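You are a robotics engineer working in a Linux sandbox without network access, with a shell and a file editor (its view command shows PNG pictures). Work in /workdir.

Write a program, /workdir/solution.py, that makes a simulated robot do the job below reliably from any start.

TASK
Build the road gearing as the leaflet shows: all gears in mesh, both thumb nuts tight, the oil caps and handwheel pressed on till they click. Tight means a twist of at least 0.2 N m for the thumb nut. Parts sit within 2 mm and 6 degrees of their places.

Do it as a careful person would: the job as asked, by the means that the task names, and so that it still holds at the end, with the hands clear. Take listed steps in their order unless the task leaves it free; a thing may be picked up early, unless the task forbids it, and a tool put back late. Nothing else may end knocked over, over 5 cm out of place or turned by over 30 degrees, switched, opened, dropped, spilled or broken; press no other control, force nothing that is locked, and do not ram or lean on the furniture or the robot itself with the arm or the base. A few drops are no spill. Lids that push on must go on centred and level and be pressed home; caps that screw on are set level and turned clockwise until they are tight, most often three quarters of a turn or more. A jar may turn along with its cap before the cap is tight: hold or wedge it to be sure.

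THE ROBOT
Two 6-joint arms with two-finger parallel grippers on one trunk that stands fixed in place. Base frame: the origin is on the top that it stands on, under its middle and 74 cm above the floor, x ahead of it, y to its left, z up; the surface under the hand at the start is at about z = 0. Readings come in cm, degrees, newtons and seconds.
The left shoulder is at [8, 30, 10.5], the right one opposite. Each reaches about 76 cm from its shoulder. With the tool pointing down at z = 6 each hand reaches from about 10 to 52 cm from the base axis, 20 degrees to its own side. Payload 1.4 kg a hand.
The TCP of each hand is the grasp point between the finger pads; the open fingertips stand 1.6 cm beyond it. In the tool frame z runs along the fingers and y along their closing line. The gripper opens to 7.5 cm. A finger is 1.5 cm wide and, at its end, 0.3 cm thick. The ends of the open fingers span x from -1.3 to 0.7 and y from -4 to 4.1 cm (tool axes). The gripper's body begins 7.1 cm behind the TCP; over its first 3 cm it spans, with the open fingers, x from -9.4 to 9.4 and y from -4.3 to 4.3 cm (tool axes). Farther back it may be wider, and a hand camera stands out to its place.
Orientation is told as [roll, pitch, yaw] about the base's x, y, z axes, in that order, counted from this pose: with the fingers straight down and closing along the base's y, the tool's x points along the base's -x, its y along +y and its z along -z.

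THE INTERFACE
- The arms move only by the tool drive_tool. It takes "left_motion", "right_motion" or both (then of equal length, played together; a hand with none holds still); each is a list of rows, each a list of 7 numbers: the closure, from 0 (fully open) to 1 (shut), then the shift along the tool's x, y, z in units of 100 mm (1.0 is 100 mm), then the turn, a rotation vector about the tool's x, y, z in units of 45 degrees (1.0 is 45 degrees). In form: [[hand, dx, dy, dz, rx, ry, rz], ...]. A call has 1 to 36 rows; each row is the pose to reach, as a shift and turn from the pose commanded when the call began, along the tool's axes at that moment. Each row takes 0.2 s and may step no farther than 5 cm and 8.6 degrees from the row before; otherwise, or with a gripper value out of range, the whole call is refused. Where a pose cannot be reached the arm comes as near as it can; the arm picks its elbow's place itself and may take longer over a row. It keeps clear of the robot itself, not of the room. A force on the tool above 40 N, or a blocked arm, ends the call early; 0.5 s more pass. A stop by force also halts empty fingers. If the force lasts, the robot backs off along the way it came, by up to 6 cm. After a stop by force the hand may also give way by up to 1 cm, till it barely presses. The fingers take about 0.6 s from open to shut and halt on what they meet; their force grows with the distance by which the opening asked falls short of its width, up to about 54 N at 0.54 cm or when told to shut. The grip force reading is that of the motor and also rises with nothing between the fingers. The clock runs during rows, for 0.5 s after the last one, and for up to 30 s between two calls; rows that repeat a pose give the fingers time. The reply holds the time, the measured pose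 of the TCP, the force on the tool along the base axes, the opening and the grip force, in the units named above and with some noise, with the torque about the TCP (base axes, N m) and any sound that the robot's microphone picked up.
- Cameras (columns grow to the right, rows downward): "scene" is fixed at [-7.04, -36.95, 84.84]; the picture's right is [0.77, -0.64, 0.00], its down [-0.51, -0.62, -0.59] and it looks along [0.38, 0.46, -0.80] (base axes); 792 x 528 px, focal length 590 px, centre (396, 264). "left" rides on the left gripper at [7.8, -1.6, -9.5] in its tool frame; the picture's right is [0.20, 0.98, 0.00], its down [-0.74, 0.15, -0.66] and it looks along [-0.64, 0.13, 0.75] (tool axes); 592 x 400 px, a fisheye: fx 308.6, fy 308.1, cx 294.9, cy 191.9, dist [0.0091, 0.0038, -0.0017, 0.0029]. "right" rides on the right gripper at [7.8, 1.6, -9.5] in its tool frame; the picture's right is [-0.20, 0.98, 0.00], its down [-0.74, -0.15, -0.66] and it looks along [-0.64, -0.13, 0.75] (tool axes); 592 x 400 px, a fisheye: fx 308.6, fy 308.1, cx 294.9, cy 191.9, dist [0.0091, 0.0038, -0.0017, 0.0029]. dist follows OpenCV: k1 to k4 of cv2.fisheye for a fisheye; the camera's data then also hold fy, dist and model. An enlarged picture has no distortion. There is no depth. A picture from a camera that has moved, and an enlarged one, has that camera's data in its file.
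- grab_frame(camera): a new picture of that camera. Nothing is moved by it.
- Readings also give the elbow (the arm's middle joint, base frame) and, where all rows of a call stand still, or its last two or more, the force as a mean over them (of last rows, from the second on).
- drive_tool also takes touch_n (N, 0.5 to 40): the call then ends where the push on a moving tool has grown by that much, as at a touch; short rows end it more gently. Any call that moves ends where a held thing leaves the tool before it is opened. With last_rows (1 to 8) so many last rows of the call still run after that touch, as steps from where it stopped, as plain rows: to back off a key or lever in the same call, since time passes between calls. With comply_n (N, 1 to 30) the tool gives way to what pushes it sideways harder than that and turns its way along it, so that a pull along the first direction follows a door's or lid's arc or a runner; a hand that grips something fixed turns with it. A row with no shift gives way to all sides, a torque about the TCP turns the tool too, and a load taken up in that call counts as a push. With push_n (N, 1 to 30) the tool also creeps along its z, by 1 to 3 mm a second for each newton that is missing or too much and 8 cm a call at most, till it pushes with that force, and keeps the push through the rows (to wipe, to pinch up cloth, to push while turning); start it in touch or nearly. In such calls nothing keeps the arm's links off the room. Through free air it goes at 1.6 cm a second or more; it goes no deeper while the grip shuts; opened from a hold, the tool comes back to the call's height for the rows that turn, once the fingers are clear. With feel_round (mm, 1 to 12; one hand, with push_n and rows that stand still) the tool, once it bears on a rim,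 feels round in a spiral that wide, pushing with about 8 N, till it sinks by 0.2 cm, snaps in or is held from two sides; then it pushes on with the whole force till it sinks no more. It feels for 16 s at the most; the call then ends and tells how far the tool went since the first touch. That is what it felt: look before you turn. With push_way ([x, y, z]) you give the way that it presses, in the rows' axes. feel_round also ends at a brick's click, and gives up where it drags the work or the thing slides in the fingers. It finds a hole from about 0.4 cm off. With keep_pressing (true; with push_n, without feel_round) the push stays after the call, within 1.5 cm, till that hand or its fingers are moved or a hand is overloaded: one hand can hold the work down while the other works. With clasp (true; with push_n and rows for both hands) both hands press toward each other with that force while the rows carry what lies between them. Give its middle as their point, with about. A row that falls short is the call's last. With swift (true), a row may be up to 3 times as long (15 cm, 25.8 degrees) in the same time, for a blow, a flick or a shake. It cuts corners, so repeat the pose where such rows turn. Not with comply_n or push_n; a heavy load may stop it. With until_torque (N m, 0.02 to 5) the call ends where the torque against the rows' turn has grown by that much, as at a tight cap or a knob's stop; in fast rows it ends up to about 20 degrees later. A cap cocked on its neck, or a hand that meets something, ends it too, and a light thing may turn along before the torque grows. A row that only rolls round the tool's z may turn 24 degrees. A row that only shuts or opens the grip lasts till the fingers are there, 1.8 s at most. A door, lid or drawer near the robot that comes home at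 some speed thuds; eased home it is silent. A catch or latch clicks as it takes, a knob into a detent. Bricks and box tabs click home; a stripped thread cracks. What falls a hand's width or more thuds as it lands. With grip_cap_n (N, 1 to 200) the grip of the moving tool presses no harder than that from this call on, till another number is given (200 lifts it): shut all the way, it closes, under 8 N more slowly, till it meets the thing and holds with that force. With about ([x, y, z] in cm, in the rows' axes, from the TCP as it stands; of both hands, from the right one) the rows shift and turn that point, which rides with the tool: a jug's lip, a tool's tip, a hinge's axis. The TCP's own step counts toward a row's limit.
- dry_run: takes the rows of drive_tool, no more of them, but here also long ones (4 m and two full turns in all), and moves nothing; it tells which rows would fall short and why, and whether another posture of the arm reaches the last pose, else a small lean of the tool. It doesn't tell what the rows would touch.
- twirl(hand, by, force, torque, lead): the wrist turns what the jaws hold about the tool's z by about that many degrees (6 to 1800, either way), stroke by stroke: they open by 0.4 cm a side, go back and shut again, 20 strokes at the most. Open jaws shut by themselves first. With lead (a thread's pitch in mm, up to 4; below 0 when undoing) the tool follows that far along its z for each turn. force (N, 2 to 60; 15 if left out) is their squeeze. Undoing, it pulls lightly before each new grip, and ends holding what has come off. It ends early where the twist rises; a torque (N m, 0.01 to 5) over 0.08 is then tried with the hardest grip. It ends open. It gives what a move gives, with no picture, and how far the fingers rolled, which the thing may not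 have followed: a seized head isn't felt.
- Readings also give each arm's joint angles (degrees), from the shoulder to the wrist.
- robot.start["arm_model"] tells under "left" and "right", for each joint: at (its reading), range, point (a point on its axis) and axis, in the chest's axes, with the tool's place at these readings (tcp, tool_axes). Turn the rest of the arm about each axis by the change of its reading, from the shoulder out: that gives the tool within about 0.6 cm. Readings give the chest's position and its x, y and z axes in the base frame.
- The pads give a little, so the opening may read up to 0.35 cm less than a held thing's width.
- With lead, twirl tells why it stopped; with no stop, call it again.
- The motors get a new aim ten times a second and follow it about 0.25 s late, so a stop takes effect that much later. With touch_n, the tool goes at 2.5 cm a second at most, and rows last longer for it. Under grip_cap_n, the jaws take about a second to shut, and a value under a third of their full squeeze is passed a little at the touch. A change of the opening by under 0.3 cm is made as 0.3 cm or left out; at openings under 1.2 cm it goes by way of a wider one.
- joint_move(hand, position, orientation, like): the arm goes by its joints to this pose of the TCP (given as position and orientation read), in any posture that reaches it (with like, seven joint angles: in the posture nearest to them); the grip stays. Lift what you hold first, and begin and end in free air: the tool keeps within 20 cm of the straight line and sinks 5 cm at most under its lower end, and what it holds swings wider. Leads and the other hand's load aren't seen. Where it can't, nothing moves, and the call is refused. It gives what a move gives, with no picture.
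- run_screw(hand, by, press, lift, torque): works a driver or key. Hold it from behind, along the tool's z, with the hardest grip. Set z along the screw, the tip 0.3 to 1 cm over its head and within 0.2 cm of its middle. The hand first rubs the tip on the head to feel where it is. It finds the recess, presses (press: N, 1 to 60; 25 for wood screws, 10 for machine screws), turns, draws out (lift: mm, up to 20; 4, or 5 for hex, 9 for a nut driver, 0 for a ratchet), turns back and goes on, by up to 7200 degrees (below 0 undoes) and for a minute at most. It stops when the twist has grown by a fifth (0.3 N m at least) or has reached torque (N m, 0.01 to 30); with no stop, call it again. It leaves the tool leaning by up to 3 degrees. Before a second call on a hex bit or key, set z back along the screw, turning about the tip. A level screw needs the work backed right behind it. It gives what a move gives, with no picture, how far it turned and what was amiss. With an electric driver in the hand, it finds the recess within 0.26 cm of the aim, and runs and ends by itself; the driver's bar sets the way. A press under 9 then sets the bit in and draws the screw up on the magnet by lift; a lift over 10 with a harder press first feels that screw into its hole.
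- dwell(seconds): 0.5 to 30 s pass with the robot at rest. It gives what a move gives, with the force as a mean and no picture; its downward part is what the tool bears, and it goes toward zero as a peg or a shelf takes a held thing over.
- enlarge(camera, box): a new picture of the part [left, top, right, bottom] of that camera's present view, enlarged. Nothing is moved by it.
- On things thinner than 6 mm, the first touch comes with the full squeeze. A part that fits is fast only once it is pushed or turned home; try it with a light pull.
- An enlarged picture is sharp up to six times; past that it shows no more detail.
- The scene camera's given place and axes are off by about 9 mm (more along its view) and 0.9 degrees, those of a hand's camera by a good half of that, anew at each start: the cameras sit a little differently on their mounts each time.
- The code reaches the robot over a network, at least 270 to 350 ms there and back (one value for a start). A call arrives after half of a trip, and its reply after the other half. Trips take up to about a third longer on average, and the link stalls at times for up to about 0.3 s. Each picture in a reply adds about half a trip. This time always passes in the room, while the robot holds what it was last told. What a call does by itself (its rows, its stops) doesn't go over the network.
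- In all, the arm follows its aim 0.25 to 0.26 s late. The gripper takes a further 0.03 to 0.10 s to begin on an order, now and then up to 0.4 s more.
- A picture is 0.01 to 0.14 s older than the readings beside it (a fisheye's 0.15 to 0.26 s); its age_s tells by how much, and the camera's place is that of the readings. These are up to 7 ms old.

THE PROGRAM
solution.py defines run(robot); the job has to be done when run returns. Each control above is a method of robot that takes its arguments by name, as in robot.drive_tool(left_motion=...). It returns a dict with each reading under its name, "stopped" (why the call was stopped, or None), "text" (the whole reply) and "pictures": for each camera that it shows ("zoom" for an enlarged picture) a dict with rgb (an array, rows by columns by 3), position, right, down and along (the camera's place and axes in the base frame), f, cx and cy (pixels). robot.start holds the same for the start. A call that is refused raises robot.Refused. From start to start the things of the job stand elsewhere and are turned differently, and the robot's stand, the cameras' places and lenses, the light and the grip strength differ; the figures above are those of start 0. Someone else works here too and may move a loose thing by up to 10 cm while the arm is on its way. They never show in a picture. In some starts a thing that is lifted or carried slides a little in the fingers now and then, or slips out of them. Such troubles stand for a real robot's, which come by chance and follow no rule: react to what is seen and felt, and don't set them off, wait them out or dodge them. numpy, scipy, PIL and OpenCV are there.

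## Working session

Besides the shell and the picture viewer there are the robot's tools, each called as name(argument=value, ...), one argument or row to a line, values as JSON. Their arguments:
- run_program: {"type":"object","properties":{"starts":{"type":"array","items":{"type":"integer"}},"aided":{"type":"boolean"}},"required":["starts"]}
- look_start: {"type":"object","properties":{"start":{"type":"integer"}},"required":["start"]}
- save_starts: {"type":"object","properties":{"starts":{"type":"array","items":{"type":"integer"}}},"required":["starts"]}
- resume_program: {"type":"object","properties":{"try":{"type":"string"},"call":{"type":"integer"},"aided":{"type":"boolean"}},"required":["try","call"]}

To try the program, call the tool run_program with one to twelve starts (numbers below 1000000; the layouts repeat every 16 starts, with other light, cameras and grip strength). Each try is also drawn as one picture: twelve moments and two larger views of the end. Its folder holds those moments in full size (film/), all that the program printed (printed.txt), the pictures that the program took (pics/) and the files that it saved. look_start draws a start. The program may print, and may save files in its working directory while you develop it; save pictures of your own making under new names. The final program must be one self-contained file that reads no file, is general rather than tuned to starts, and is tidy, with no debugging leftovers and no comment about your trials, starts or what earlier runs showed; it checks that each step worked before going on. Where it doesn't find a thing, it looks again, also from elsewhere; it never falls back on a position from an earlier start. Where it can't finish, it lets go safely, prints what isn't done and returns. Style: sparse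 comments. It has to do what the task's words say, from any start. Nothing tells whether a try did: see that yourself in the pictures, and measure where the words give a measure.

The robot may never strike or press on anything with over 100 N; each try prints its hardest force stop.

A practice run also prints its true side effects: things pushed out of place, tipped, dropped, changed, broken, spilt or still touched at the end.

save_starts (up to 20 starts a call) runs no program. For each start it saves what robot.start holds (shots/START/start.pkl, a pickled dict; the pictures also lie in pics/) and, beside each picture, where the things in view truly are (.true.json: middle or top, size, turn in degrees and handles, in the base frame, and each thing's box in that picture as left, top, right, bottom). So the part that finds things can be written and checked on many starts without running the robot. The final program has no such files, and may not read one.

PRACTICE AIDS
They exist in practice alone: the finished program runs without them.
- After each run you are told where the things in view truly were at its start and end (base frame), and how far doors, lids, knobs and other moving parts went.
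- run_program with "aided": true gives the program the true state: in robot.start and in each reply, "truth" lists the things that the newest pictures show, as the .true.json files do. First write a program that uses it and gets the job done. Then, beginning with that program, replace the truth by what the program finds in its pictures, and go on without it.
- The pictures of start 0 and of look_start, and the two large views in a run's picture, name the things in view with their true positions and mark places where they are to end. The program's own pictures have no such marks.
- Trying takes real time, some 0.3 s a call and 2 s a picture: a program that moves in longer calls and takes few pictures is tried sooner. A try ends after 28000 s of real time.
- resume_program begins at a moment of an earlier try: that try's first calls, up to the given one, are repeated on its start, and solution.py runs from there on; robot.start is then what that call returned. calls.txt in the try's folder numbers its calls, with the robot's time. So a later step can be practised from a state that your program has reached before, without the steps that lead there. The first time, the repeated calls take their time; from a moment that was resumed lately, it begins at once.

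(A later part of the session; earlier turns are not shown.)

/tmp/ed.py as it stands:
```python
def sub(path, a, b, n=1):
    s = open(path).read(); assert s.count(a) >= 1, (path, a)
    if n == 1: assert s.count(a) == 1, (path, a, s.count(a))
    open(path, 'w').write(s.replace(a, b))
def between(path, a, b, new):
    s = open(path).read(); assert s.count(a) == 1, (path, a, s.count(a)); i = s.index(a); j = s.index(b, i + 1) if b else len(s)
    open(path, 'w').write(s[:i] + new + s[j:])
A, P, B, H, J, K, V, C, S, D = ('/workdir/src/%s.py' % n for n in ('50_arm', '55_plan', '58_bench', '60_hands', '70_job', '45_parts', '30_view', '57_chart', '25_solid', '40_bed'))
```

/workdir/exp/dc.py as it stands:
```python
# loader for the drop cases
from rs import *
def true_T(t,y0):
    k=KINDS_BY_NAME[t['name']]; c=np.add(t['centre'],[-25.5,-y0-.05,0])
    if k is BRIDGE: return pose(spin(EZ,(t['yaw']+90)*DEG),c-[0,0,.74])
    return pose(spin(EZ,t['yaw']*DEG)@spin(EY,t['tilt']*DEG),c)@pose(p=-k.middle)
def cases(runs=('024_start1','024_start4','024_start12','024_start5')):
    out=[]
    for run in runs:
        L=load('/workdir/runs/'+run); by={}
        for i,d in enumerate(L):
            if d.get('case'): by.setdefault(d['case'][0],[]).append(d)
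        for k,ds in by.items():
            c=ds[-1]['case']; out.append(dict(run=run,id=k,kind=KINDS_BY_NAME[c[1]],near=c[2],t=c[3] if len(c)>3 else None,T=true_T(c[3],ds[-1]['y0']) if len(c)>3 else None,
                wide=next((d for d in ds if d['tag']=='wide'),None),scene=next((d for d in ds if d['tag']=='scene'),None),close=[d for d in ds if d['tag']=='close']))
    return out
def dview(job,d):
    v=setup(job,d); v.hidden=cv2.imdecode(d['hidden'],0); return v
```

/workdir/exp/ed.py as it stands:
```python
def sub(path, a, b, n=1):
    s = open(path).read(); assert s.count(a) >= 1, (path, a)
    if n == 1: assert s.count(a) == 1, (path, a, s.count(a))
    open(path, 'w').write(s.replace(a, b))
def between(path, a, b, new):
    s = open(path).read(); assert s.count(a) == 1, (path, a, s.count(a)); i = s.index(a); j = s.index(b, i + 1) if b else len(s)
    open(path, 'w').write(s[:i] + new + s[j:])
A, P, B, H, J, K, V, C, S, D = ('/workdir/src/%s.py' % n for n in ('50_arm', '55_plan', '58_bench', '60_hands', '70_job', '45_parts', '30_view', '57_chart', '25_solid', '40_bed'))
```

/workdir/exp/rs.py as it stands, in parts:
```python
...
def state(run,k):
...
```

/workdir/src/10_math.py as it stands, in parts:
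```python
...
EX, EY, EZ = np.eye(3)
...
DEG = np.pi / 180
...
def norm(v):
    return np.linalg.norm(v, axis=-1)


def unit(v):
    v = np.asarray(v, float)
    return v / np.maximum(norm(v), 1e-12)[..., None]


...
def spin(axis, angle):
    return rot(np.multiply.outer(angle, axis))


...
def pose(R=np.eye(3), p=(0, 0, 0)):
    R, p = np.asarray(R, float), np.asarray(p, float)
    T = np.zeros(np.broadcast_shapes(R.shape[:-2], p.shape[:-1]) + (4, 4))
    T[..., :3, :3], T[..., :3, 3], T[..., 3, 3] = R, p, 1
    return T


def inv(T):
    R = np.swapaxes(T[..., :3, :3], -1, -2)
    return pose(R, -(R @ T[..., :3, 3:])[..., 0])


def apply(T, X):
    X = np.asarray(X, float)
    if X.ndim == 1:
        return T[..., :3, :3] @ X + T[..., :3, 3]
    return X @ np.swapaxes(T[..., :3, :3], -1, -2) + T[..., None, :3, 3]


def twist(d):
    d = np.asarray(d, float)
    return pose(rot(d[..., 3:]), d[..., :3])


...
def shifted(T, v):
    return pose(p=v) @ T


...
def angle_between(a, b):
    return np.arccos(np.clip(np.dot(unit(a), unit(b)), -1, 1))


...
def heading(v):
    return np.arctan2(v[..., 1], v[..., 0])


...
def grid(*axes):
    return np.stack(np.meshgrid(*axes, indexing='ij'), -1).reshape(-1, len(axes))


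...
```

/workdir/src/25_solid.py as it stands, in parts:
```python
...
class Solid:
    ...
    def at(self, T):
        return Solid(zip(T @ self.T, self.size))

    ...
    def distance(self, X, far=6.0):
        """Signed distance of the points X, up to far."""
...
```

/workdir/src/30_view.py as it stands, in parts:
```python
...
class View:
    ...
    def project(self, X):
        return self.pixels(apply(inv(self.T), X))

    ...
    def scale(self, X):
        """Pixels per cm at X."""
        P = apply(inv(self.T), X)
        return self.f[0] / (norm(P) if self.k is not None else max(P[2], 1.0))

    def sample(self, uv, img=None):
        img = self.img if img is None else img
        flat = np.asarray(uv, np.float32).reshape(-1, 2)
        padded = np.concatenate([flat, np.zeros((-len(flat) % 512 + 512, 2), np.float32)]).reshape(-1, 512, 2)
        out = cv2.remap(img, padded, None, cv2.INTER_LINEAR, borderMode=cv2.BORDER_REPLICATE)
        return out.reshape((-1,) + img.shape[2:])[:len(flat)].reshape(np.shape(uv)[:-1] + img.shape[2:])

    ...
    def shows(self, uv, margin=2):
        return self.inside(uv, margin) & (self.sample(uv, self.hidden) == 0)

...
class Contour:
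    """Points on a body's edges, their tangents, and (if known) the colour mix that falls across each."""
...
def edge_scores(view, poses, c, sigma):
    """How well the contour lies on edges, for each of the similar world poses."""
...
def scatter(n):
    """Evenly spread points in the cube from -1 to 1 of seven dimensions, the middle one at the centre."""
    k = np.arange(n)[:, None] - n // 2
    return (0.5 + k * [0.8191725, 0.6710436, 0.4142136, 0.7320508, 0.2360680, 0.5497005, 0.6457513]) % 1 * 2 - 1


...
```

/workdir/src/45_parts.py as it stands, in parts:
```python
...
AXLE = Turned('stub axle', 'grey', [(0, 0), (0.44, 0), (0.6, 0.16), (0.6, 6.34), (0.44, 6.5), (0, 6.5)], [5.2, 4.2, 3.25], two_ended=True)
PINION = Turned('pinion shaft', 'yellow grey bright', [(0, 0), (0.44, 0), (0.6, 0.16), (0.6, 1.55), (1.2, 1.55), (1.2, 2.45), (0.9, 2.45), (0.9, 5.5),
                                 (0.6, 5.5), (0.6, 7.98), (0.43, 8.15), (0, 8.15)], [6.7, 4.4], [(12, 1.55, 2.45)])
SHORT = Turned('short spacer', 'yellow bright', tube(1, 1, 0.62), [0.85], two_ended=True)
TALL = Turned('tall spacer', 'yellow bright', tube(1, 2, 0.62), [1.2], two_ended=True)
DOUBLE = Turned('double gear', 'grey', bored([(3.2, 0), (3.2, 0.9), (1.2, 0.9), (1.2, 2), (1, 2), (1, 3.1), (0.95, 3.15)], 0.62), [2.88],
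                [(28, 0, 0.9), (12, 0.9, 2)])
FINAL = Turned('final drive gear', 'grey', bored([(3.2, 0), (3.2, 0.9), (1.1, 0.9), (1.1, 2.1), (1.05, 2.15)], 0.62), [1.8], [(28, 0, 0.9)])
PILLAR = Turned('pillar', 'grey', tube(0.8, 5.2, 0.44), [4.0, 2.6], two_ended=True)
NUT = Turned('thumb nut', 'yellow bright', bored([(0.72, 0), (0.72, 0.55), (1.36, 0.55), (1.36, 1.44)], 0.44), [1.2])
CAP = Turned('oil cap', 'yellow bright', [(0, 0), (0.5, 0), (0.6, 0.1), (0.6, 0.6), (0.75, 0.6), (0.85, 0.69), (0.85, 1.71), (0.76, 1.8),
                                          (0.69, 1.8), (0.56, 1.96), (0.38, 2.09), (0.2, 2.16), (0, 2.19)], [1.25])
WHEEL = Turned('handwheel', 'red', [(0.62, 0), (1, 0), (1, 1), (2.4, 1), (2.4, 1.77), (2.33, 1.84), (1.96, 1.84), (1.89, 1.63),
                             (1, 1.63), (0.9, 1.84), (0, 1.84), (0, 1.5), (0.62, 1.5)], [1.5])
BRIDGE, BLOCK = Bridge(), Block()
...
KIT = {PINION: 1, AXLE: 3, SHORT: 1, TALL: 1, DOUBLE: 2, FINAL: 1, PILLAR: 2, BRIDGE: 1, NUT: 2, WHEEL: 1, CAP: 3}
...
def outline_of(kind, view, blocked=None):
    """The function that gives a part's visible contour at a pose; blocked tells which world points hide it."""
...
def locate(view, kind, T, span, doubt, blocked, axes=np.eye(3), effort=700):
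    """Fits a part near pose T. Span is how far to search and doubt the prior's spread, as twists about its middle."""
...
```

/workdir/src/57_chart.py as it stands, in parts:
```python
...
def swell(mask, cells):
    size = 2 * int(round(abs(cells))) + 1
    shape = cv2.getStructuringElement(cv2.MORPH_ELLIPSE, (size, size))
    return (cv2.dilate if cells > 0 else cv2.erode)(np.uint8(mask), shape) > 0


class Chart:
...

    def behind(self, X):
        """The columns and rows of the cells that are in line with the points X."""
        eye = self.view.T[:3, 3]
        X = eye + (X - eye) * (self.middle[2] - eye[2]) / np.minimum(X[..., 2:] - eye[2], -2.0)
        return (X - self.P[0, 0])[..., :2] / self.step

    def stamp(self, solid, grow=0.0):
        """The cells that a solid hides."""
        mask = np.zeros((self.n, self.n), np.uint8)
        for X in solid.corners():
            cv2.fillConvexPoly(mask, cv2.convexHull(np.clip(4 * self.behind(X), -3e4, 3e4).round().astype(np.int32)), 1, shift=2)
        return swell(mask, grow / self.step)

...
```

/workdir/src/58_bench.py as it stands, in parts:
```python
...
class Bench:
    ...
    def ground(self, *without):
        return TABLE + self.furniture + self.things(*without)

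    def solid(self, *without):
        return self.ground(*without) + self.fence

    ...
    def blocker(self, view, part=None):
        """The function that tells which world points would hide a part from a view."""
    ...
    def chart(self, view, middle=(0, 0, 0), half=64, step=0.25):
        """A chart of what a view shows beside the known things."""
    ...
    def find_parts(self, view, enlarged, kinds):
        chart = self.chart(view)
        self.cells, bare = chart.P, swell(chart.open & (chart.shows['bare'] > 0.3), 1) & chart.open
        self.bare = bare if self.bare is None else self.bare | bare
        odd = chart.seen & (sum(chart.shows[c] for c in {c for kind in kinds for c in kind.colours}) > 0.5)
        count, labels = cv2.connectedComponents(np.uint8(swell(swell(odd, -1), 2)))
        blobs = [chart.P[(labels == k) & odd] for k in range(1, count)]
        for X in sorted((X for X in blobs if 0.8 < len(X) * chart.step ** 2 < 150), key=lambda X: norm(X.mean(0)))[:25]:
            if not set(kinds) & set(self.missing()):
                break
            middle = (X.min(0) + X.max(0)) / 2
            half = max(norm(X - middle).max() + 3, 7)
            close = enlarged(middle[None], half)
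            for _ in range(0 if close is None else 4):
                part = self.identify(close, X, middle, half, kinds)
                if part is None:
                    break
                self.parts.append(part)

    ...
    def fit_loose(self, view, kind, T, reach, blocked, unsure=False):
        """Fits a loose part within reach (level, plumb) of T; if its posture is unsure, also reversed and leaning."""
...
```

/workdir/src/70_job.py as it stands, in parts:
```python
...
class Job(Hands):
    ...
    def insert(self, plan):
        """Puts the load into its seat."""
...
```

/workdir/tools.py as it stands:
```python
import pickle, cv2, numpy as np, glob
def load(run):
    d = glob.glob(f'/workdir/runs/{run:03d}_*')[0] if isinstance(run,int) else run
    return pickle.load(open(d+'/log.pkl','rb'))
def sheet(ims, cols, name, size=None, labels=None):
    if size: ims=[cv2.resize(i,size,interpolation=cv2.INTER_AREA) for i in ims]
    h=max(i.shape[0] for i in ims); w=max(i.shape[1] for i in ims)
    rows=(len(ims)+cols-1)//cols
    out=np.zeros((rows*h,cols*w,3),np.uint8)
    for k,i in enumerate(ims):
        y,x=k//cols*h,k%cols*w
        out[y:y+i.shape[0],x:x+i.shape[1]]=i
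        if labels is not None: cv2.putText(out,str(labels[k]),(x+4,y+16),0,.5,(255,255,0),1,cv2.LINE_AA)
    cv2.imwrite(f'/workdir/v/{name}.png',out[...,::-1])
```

```bash
cd /workdir && cat > src/59_stray.py <<'EOF'
# ---------------------------------------------------------------- parts in any posture

def all_postures(kind, n=220):
    """Poses round the origin with the part's axis pointing every way."""
    k = np.arange(n // 2 + 1 if kind.two_ended else n + 1)
    return pose(spin(EZ, 2.4 * k) @ spin(EY, np.arccos(1 - 2 * k / n))) @ pose(p=-kind.middle)


@functools.cache
def resting_tilts(kind):
    """The tilts of its axis at which a part can rest on a level top."""
    r, low, high = np.array(kind.drums).T
    weight, tilts = r ** 2 * (high - low), np.arange(-1, 182) * DEG
    rim = np.concatenate([kind.outline, np.stack([r, low], 1), np.stack([r, high], 1)]) - [0, weight @ (low + high) / 2 / weight.sum()]
    height = (np.outer(np.abs(np.sin(tilts)), rim[:, 0]) - np.outer(np.cos(tilts), rim[:, 1])).max(1)
    return np.array([tilts[k] for k in range(1, 182) if height[k] <= height[max(k - 8, 0):k + 9].min()])


def unrest(kind, T):
    """How far a part's tilt is beyond the nearest one at which it can rest."""
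    off = np.arccos(T[..., 2, 2].clip(-1, 1))[..., None] - resting_tilts(kind)
    return np.take_along_axis(off, np.abs(off).argmin(-1)[..., None], -1)[..., 0]


def overturned(kind, T):
    """The part's pose with its other end up and its widest stretch in the same place."""
    _, low, high = max(kind.drums)
    return T @ pose(spin(EX, np.pi), (low + high) * EZ)


def distinct(kind, scored, apart, angle, n):
    """The best n of some (score, pose) pairs that differ in place or posture."""
    kept = []
    for score, T in sorted(scored, key=lambda s: -s[0]):
        if len(kept) < n and all(norm(apply(T - S, kind.middle)) > apart or angle_between(T[:3, 2], S[:3, 2]) > angle for _, S in kept):
            kept.append((score, T))
    return kept


class Clue:
    """What one view tells of where a part of some kind is."""

    def __init__(self, bench, view, kind, target, reach):
        self.view, self.kind, self.blocked = view, kind, bench.blocker(view)
        self.chart = chart = bench.chart(view, target, reach + kind.extent + 3, 0.1)
        colour = np.max([chart.shows[c] * (0.4 if c == 'bright' else 1) for c in kind.colours], 0)
        alike = sum((p.kind.solid.at(p.T) for p in bench.parts if set(p.kind.colours) & set(kind.colours)), bench.marks)
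        colour = np.where(chart.stamp(alike, 0.2), 0.5 * colour, colour)
        self.colour = np.float32(np.where(view.shows(view.project(chart.P)), colour, 0.3))
        self.usual = {k: np.mean([len(outline_of(k, view)(T).X) for T in shifted(all_postures(kind, 8), target)]) + 1 for k in (kind, kind.blurred)}

    def colour_at(self, X, blur=0.0):
        return self.view.sample(self.chart.behind(X), cv2.GaussianBlur(self.colour, (0, 0), blur / self.chart.step) if blur else self.colour)

    def merits(self, kind, poses, blur, blocked=None):
        """For each of some similar poses: the edges that it explains, and how much more of the part's colour lies inside it than round it."""
        T = poses[len(poses) // 2]
        c = outline_of(kind, self.view, blocked)(T)
        if len(c.X) < 8:
            return np.zeros(len(poses))
        some = np.argsort(scatter(len(c.X))[:, 0])[:60 if len(poses) > 1 else None]
        X, D = c.X[some], c.D[some]
        edges = edge_scores(self.view, poses, Contour(X, D), blur * self.view.scale(T[:3, 3]))
        ray = unit(X - apply(inv(T), self.view.T[:3, 3]))
        beside = X + np.array([-1, 1])[:, None, None] * max(1.5 * blur, 0.2) * unit(np.cross(D, ray))
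        covered = (kind.solid.distance(beside[:, :, None] + np.linspace(-2, 2, 17)[:, None] * kind.radius * ray[:, None], 0.1) < 0.05).any(2)
        weight = np.where(covered, 1 / max(covered.sum(), 1), -1 / max((~covered).sum(), 1))
        return (edges - 0.15) * (len(c.X) / self.usual[kind]) ** 0.7 + 0.6 * self.colour_at(apply(poses, beside.reshape(-1, 3))) @ weight.ravel()


class Hunt:
    """The search for a part, however it lies, in several views of a place. Homes are poses in which it sits in a hole or on a pin."""

    def __init__(self, bench, views, kind, target, reach, homes=()):
        self.kind, self.target, self.reach, self.ground = kind, target, reach, bench.ground()
        self.homes = [T for T in homes if np.abs(T[:2, 3] - target[:2]).max() < reach]
        self.clues = [Clue(bench, view, kind, target, reach) for view in views]

    def oddness(self, poses):
        """How unlikely poses are, as the part would sink into the ground, float over it or topple."""
        gap = self.ground.distance(apply(poses, self.kind.skin[1:]), 2.0).min(-1)
        odd = np.maximum(np.abs(gap - 0.1) - 0.45, 0) + 0.15 * np.minimum(np.abs(unrest(self.kind, poses)) / (20 * DEG), 1)
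        return np.min([odd] + [np.maximum(norm(apply(poses - T, self.kind.skin)).mean(-1) - 0.5, 0) for T in self.homes], 0)

    def rough_poses(self):
        """Poses within reach of the target in which the part rests on the ground and matches all clues."""
        kind, target, step = self.kind, self.target, float(np.clip(self.kind.extent / 8, 0.22, 0.36))
        across, up = np.arange(-self.reach - kind.extent - 1, self.reach + kind.extent + 1, step), np.arange(-5, 18, step)
        P = grid(target[0] + across, target[1] + across, up)
        gap, strides = self.ground.distance(P, kind.extent + 1), [len(across) * len(up), len(up), 1]
        centres = np.flatnonzero((gap < kind.extent + 0.4) & (P[:, 2] > 0.2) & (P[:, 2] < 13) & (np.abs(P - target)[:, :2].max(1) < self.reach))
        colour = sum(clue.colour_at(P[centres], 0.5 * kind.radius) for clue in self.clues)
        centres, found = centres[np.argsort(9 * (gap[centres] < -0.7) - colour)[:4000]], []
        for T in all_postures(kind):
            least = gap[centres[:, None] + np.round(apply(T, kind.skin[1:]) / step).astype(int) @ strides].min(1)
            poses = shifted(T, P[centres[(least > -0.5) & (least < 0.6)][:400]])
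            if len(poses) > 1:
                merits = np.mean([clue.merits(kind.blurred, poses, 0.8 * step) for clue in self.clues], 0) - 0.2 * abs(unrest(kind, T))
                found += [(merits[k], poses[k]) for k in np.argsort(-merits)[:2]]
        return [T for _, T in distinct(kind, found, 0.8, 25 * DEG, 24)]

    def polished(self, T):
        """The pose near T that matches all clues best, with its merit."""
        kind = self.kind
        for size in (0.45, 0.3, 0.2, 0.13):
            d = scatter(201)[:, :6] * size * np.array([1, 1, 1, 1 / kind.extent, 1 / kind.extent, 0])
            poses = T @ pose(p=kind.middle) @ twist(d) @ pose(p=-kind.middle)
            blur = max(0.5 * size, 0.2 * bool(kind.wheels))
            merits = np.mean([clue.merits(kind.blurred, poses, blur, clue.blocked) for clue in self.clues], 0) - self.oddness(poses)
            T = poses[merits.argmax()]
        return merits.max(), T

    def fitted(self, merit, T):
        """Fits the part to all views in turn, as each may be a little off in where it was taken from."""
        doubt, merits = np.array([0.3, 0.3, 0.3, 0.15, 0.15, 0.15]), []
        for clue in self.clues * 2:
            T = locate(clue.view, self.kind, T, [0.25, 0.25, 0.2, 0, 0, 0], doubt, clue.blocked, effort=300).T
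            doubt = np.maximum(0.7 * doubt, [0.15, 0.15, 0.1, 0.05, 0.05, 0.05])
            merits.append(clue.merits(self.kind, T[None], 0.04, clue.blocked)[0])
        return np.mean(merits[len(self.clues):]) - self.oddness(T) + 0.5 * merit, T

    def findings(self):
        """Poses with their merits, the best first."""
        kind = self.kind
        found = distinct(kind, map(self.polished, self.rough_poses() + self.homes), 0.5, 20 * DEG, 6)
        found += [self.polished(overturned(kind, T)) for _, T in found[:2] if not kind.two_ended]
        return sorted(itertools.starmap(self.fitted, found), key=lambda f: -f[0])
EOF
cat > exp/e1.py <<'EOF'
import sys
from dc import *
C=cases(); J={}
def job_of(c):
    if c['run'] not in J: J[c['run']]=state(c['run'],0)
    return J[c['run']]
def prep(c):
    job=job_of(c); vs=[dview(job,d) for d in c['close']]; job.parts=job.parts[:-1]
    return job,vs
def one(i,kind=None):
    c=C[i]; job,vs=prep(c); neg=kind is not None; kind=kind or c['kind']; true=apply(c['T'],c['kind'].middle); t0=time.time()
    target=true*[1,1,0]+[1.5,-1,2]
    homes=[pose(p=p) for p in apply(job.block,BLOCK.axles)] if kind is AXLE else []
    homes=[T for T in homes if all(norm(p.centre-apply(T,kind.middle))>1 for p in job.parts)]
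    F=Hunt(job,vs,kind,target,5,homes).findings(); t3=time.time()
    def ok(T):
        tilt=np.degrees(np.arccos(T[2,2].clip(-1,1))); e=abs(tilt-c['t']['tilt'])
        return norm(apply(T,kind.middle)-true), min(e,abs(180-tilt-c['t']['tilt'])) if kind.two_ended else e
    def good(T): return ok(T)[0]<.85 and ok(T)[1]<20
    def rank(L): return next((k for k,x in enumerate(L) if good(x[1])),-1)
    if not F: print(i,'nothing'); return
    d,e=ok(F[0][1]); wrong=[f for f in F if not good(f[1])]; right=[f for f in F if good(f[1])]
    if neg: print(i,'NEG',c['kind'].name[:6],'as',kind.name[:6],'%.2f'%F[0][0],'d %.1f'%d,flush=True); return
    print(i,kind.name[:6],c['t']['tilt'],'rank',rank(F),'err %.2f %.0f'%(d,e),'right %.2f'%right[0][0] if right else '','wrong %.2f'%wrong[0][0] if wrong else '','t %.0f'%(t3-t0),'<<<<' if rank(F) else '<' if wrong and wrong[0][0]>right[0][0]-.06 or right[0][0]<.9 else '',flush=True)
    return vs,F
if __name__=='__main__':
    ids=[int(a) for a in sys.argv[1:] if a.isdigit()] or range(len(C))
    if 'even' in sys.argv: ids=ids[::2]
    if 'odd' in sys.argv: ids=ids[1::2]
    for i in ids:
        if C[i]['close'] and C[i]['kind'] is not BRIDGE:
            if 'neg' in sys.argv:
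                pool=[AXLE,PILLAR,DOUBLE,FINAL,WHEEL] if 'yellow' in C[i]['kind'].colours else [NUT,CAP,SHORT,TALL,WHEEL,PINION][:5+('grey' not in C[i]['kind'].colours)]
                pool=[k for k in pool if k is not C[i]['kind']]
                one(i,pool[(i//2)%len(pool)]); continue
            r=one(i)
            if r: pickle.dump(r[1],open(f'/tmp/e1_{i}.pkl','wb'))
EOF
cat e1; ./py - <<'EOF'
import sys; sys.path.insert(0,'exp')
from dev import *
for k in KIT:
    if k is not BRIDGE: print(k.name,(resting_tilts(k)/DEG).round())
EOF
```

```text
#!/bin/bash
cd /workdir; (timeout 570 ./py exp/e1.py even "$@" > /tmp/e_a.txt 2>&1 & timeout 570 ./py exp/e1.py odd "$@" > /tmp/e_b.txt 2>&1; wait); sort -n /tmp/e_a.txt /tmp/e_b.txt > /tmp/e.txt; wc -l < /tmp/e.txt; grep -E "<|rror" /tmp/e.txt | cut -c1-110
pinion shaft [  0. 101. 180.]
stub axle [  0.  90. 180.]
short spacer [  0.  90. 180.]
tall spacer [  0.  90. 180.]
double gear [  0. 141. 180.]
final drive gear [  0.  90. 180.]
pillar [  0.  90. 180.]
thumb nut [  0.  90. 180.]
handwheel [  0.  90. 180.]
oil cap [  0.  90. 141.]
```

```bash
cd /workdir && time ./e1
```

```text
87
3 stub a 0 rank 0 err 0.23 1 right 0.90 wrong 0.45 t 4 <
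4 stub a 90 rank 0 err 0.04 1 right 1.25 wrong 1.23 t 4 <
21 oil ca 90 rank 0 err 0.44 0 right 0.79 wrong 0.65 t 8 <
26 stub a 90 rank 1 err 1.85 0 right 0.87 wrong 0.97 t 4 <<<<
41 thumb  153 rank 3 err 0.61 152 right 1.04 wrong 1.11 t 8 <<<<
46 pinion 102 rank 0 err 0.75 1 right 0.84 wrong 0.13 t 7 <
49 stub a 0 rank 0 err 0.08 1 right 0.89 wrong 0.32 t 4 <
72 oil ca 90 rank 1 err 0.22 82 right 0.71 wrong 0.74 t 9 <<<<
73 oil ca 90 rank 6 err 0.16 51 right 0.43 wrong 0.75 t 9 <<<<
76 stub a 90 rank 0 err 0.02 0 right 0.82 wrong 0.28 t 4 <
77 stub a 90 rank 0 err 0.12 1 right 0.76 wrong 0.46 t 4 <
86 double 8 rank 2 err 2.53 164 right 1.06 wrong 1.09 t 7 <<<<
96 thumb  180 rank 0 err 0.64 4 right 0.65 wrong 0.63 t 7 <
real	4m35.613s
user	9m1.066s
sys	0m0.995s
```

```bash
cd /workdir && cat exp/e2.py && ./py exp/e2.py "41 72 73 86 96 21"; (timeout 570 ./py exp/e1.py even neg > /tmp/n_a.txt 2>&1 &  timeout 570 ./py exp/e1.py odd neg > /tmp/n_b.txt 2>&1; wait); cat /tmp/n_a.txt /tmp/n_b.txt | awk '{print $(NF-2), $0}' | sort -rn | head -12; cat /tmp/n_a.txt /tmp/n_b.txt | wc -l; grep -o "right [0-9.]*" /tmp/e.txt | sort -k2 -n | awk '{printf "%s ", $2}'
```

```text
import sys
from e1 import *
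ims=[];lab=[]
for i in map(int,sys.argv[1].split()):
    c=C[i]; job,vs=prep(c); F=pickle.load(open(f'/tmp/e1_{i}.pkl','rb')); T=F[0][1]; kind=c['kind']
    for v in vs[:int(sys.argv[2]) if len(sys.argv)>2 else 3]:
        cen=apply(c['T'],kind.middle); uv=v.project(cen); r=(kind.extent+.8)*v.scale(cen); size=250; z=size/(2*r)
        M=np.array([[z,0,size/2-z*uv[0]],[0,z,size/2-z*uv[1]]]); im=cv2.warpAffine(np.clip(v.img,0,255).astype(np.uint8),M,(size,size),flags=cv2.INTER_CUBIC)
        for u in v.project(apply(T,outline_of(kind,v,job.blocker(v))(T).X)): cv2.circle(im,tuple(int(x*8) for x in M@[*u,1]),7,(0,255,255),-1,cv2.LINE_AA,3)
        cv2.circle(im,(size//2,size//2),3,(255,0,255),-1); ims.append(im); lab.append(f"{i} t{c['t']['tilt']}")
sheet(ims,6,'a',None,lab)
1.25 21 NEG oil ca as stub a 1.25 d 1.9
1.05 80 NEG short  as stub a 1.05 d 5.6
0.81 77 NEG stub a as tall s 0.81 d 4.6
0.78 76 NEG stub a as tall s 0.78 d 4.3
0.75 26 NEG stub a as tall s 0.75 d 3.3
0.74 41 NEG thumb  as stub a 0.74 d 7.8
0.59 40 NEG pillar as thumb  0.59 d 7.2
0.59 0 NEG pinion as stub a 0.59 d 6.1
0.58 51 NEG stub a as thumb  0.58 d 3.0
0.51 7 NEG tall s as final  0.51 d 6.0
0.50 24 NEG stub a as short  0.50 d 2.0
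0.50 1 NEG stub a as thumb  0.50 d 2.9
87
0.43 0.65 0.71 0.76 0.79 0.82 0.84 0.87 0.89 0.90 0.94 0.95 0.95 0.97 0.97 0.98 0.99 1.00 1.00 1.03 1.04 1.05 1.06 1.07 1.08 1.08 1.09 1.09 1.10 1.11 1.12 1.13 1.15 1.16 1.16 1.16 1.18 1.19 1.19 1.19 1.20 1.21 1.21 1.22 1.22 1.24 1.24 1.25 1.25 1.27 1.28 1.29 1.29 1.29 1.30 1.30 1.32 1.32 1.32 1.32 1.33 1.34 1.35 1.35 1.37 1.37 1.38 1.40 1.40 1.42 1.42 1.42 1.44 1.45 1.47 1.48 1.49 1.49 1.49 1.51 1.51 1.52 1.53 1.54 1.56 1.61 1.65 
```

View /workdir/v/a.png

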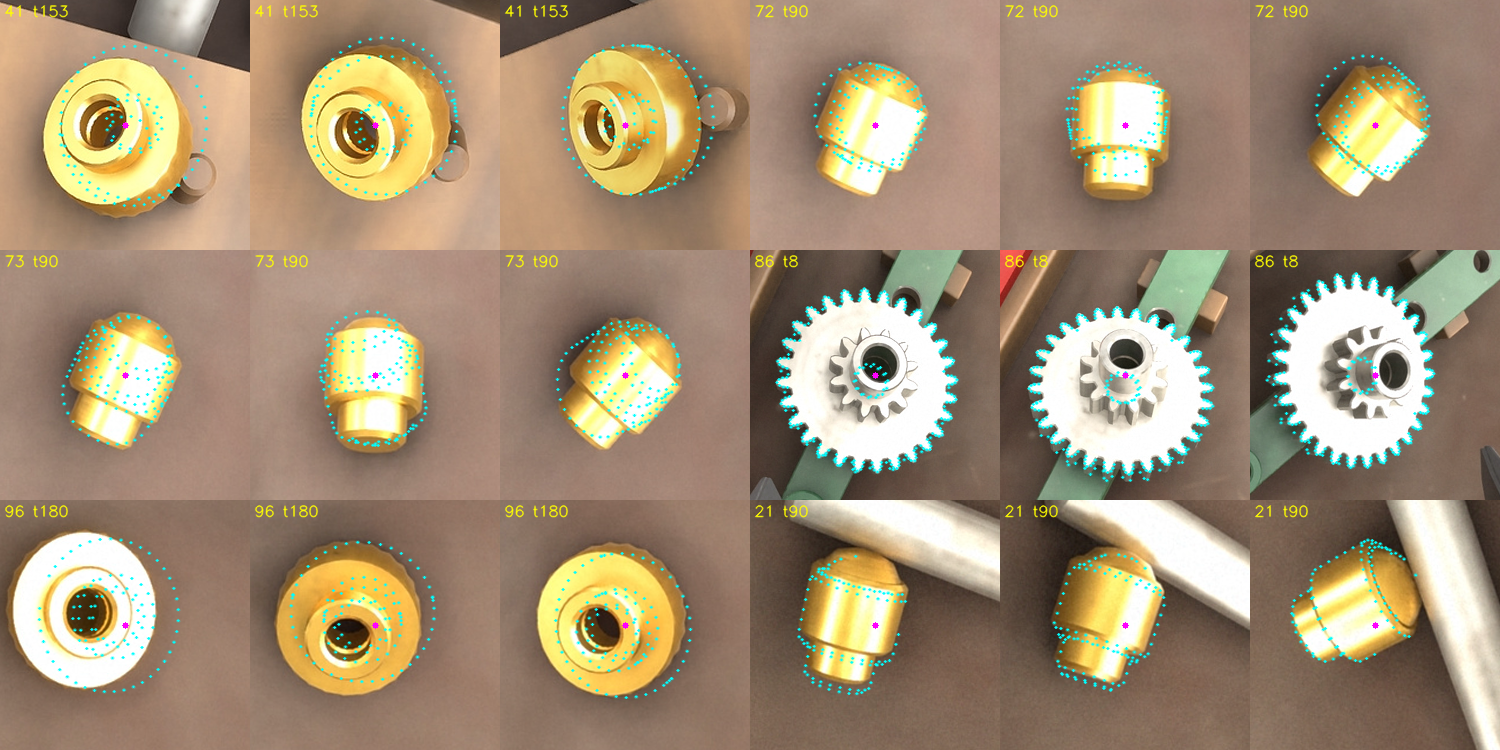

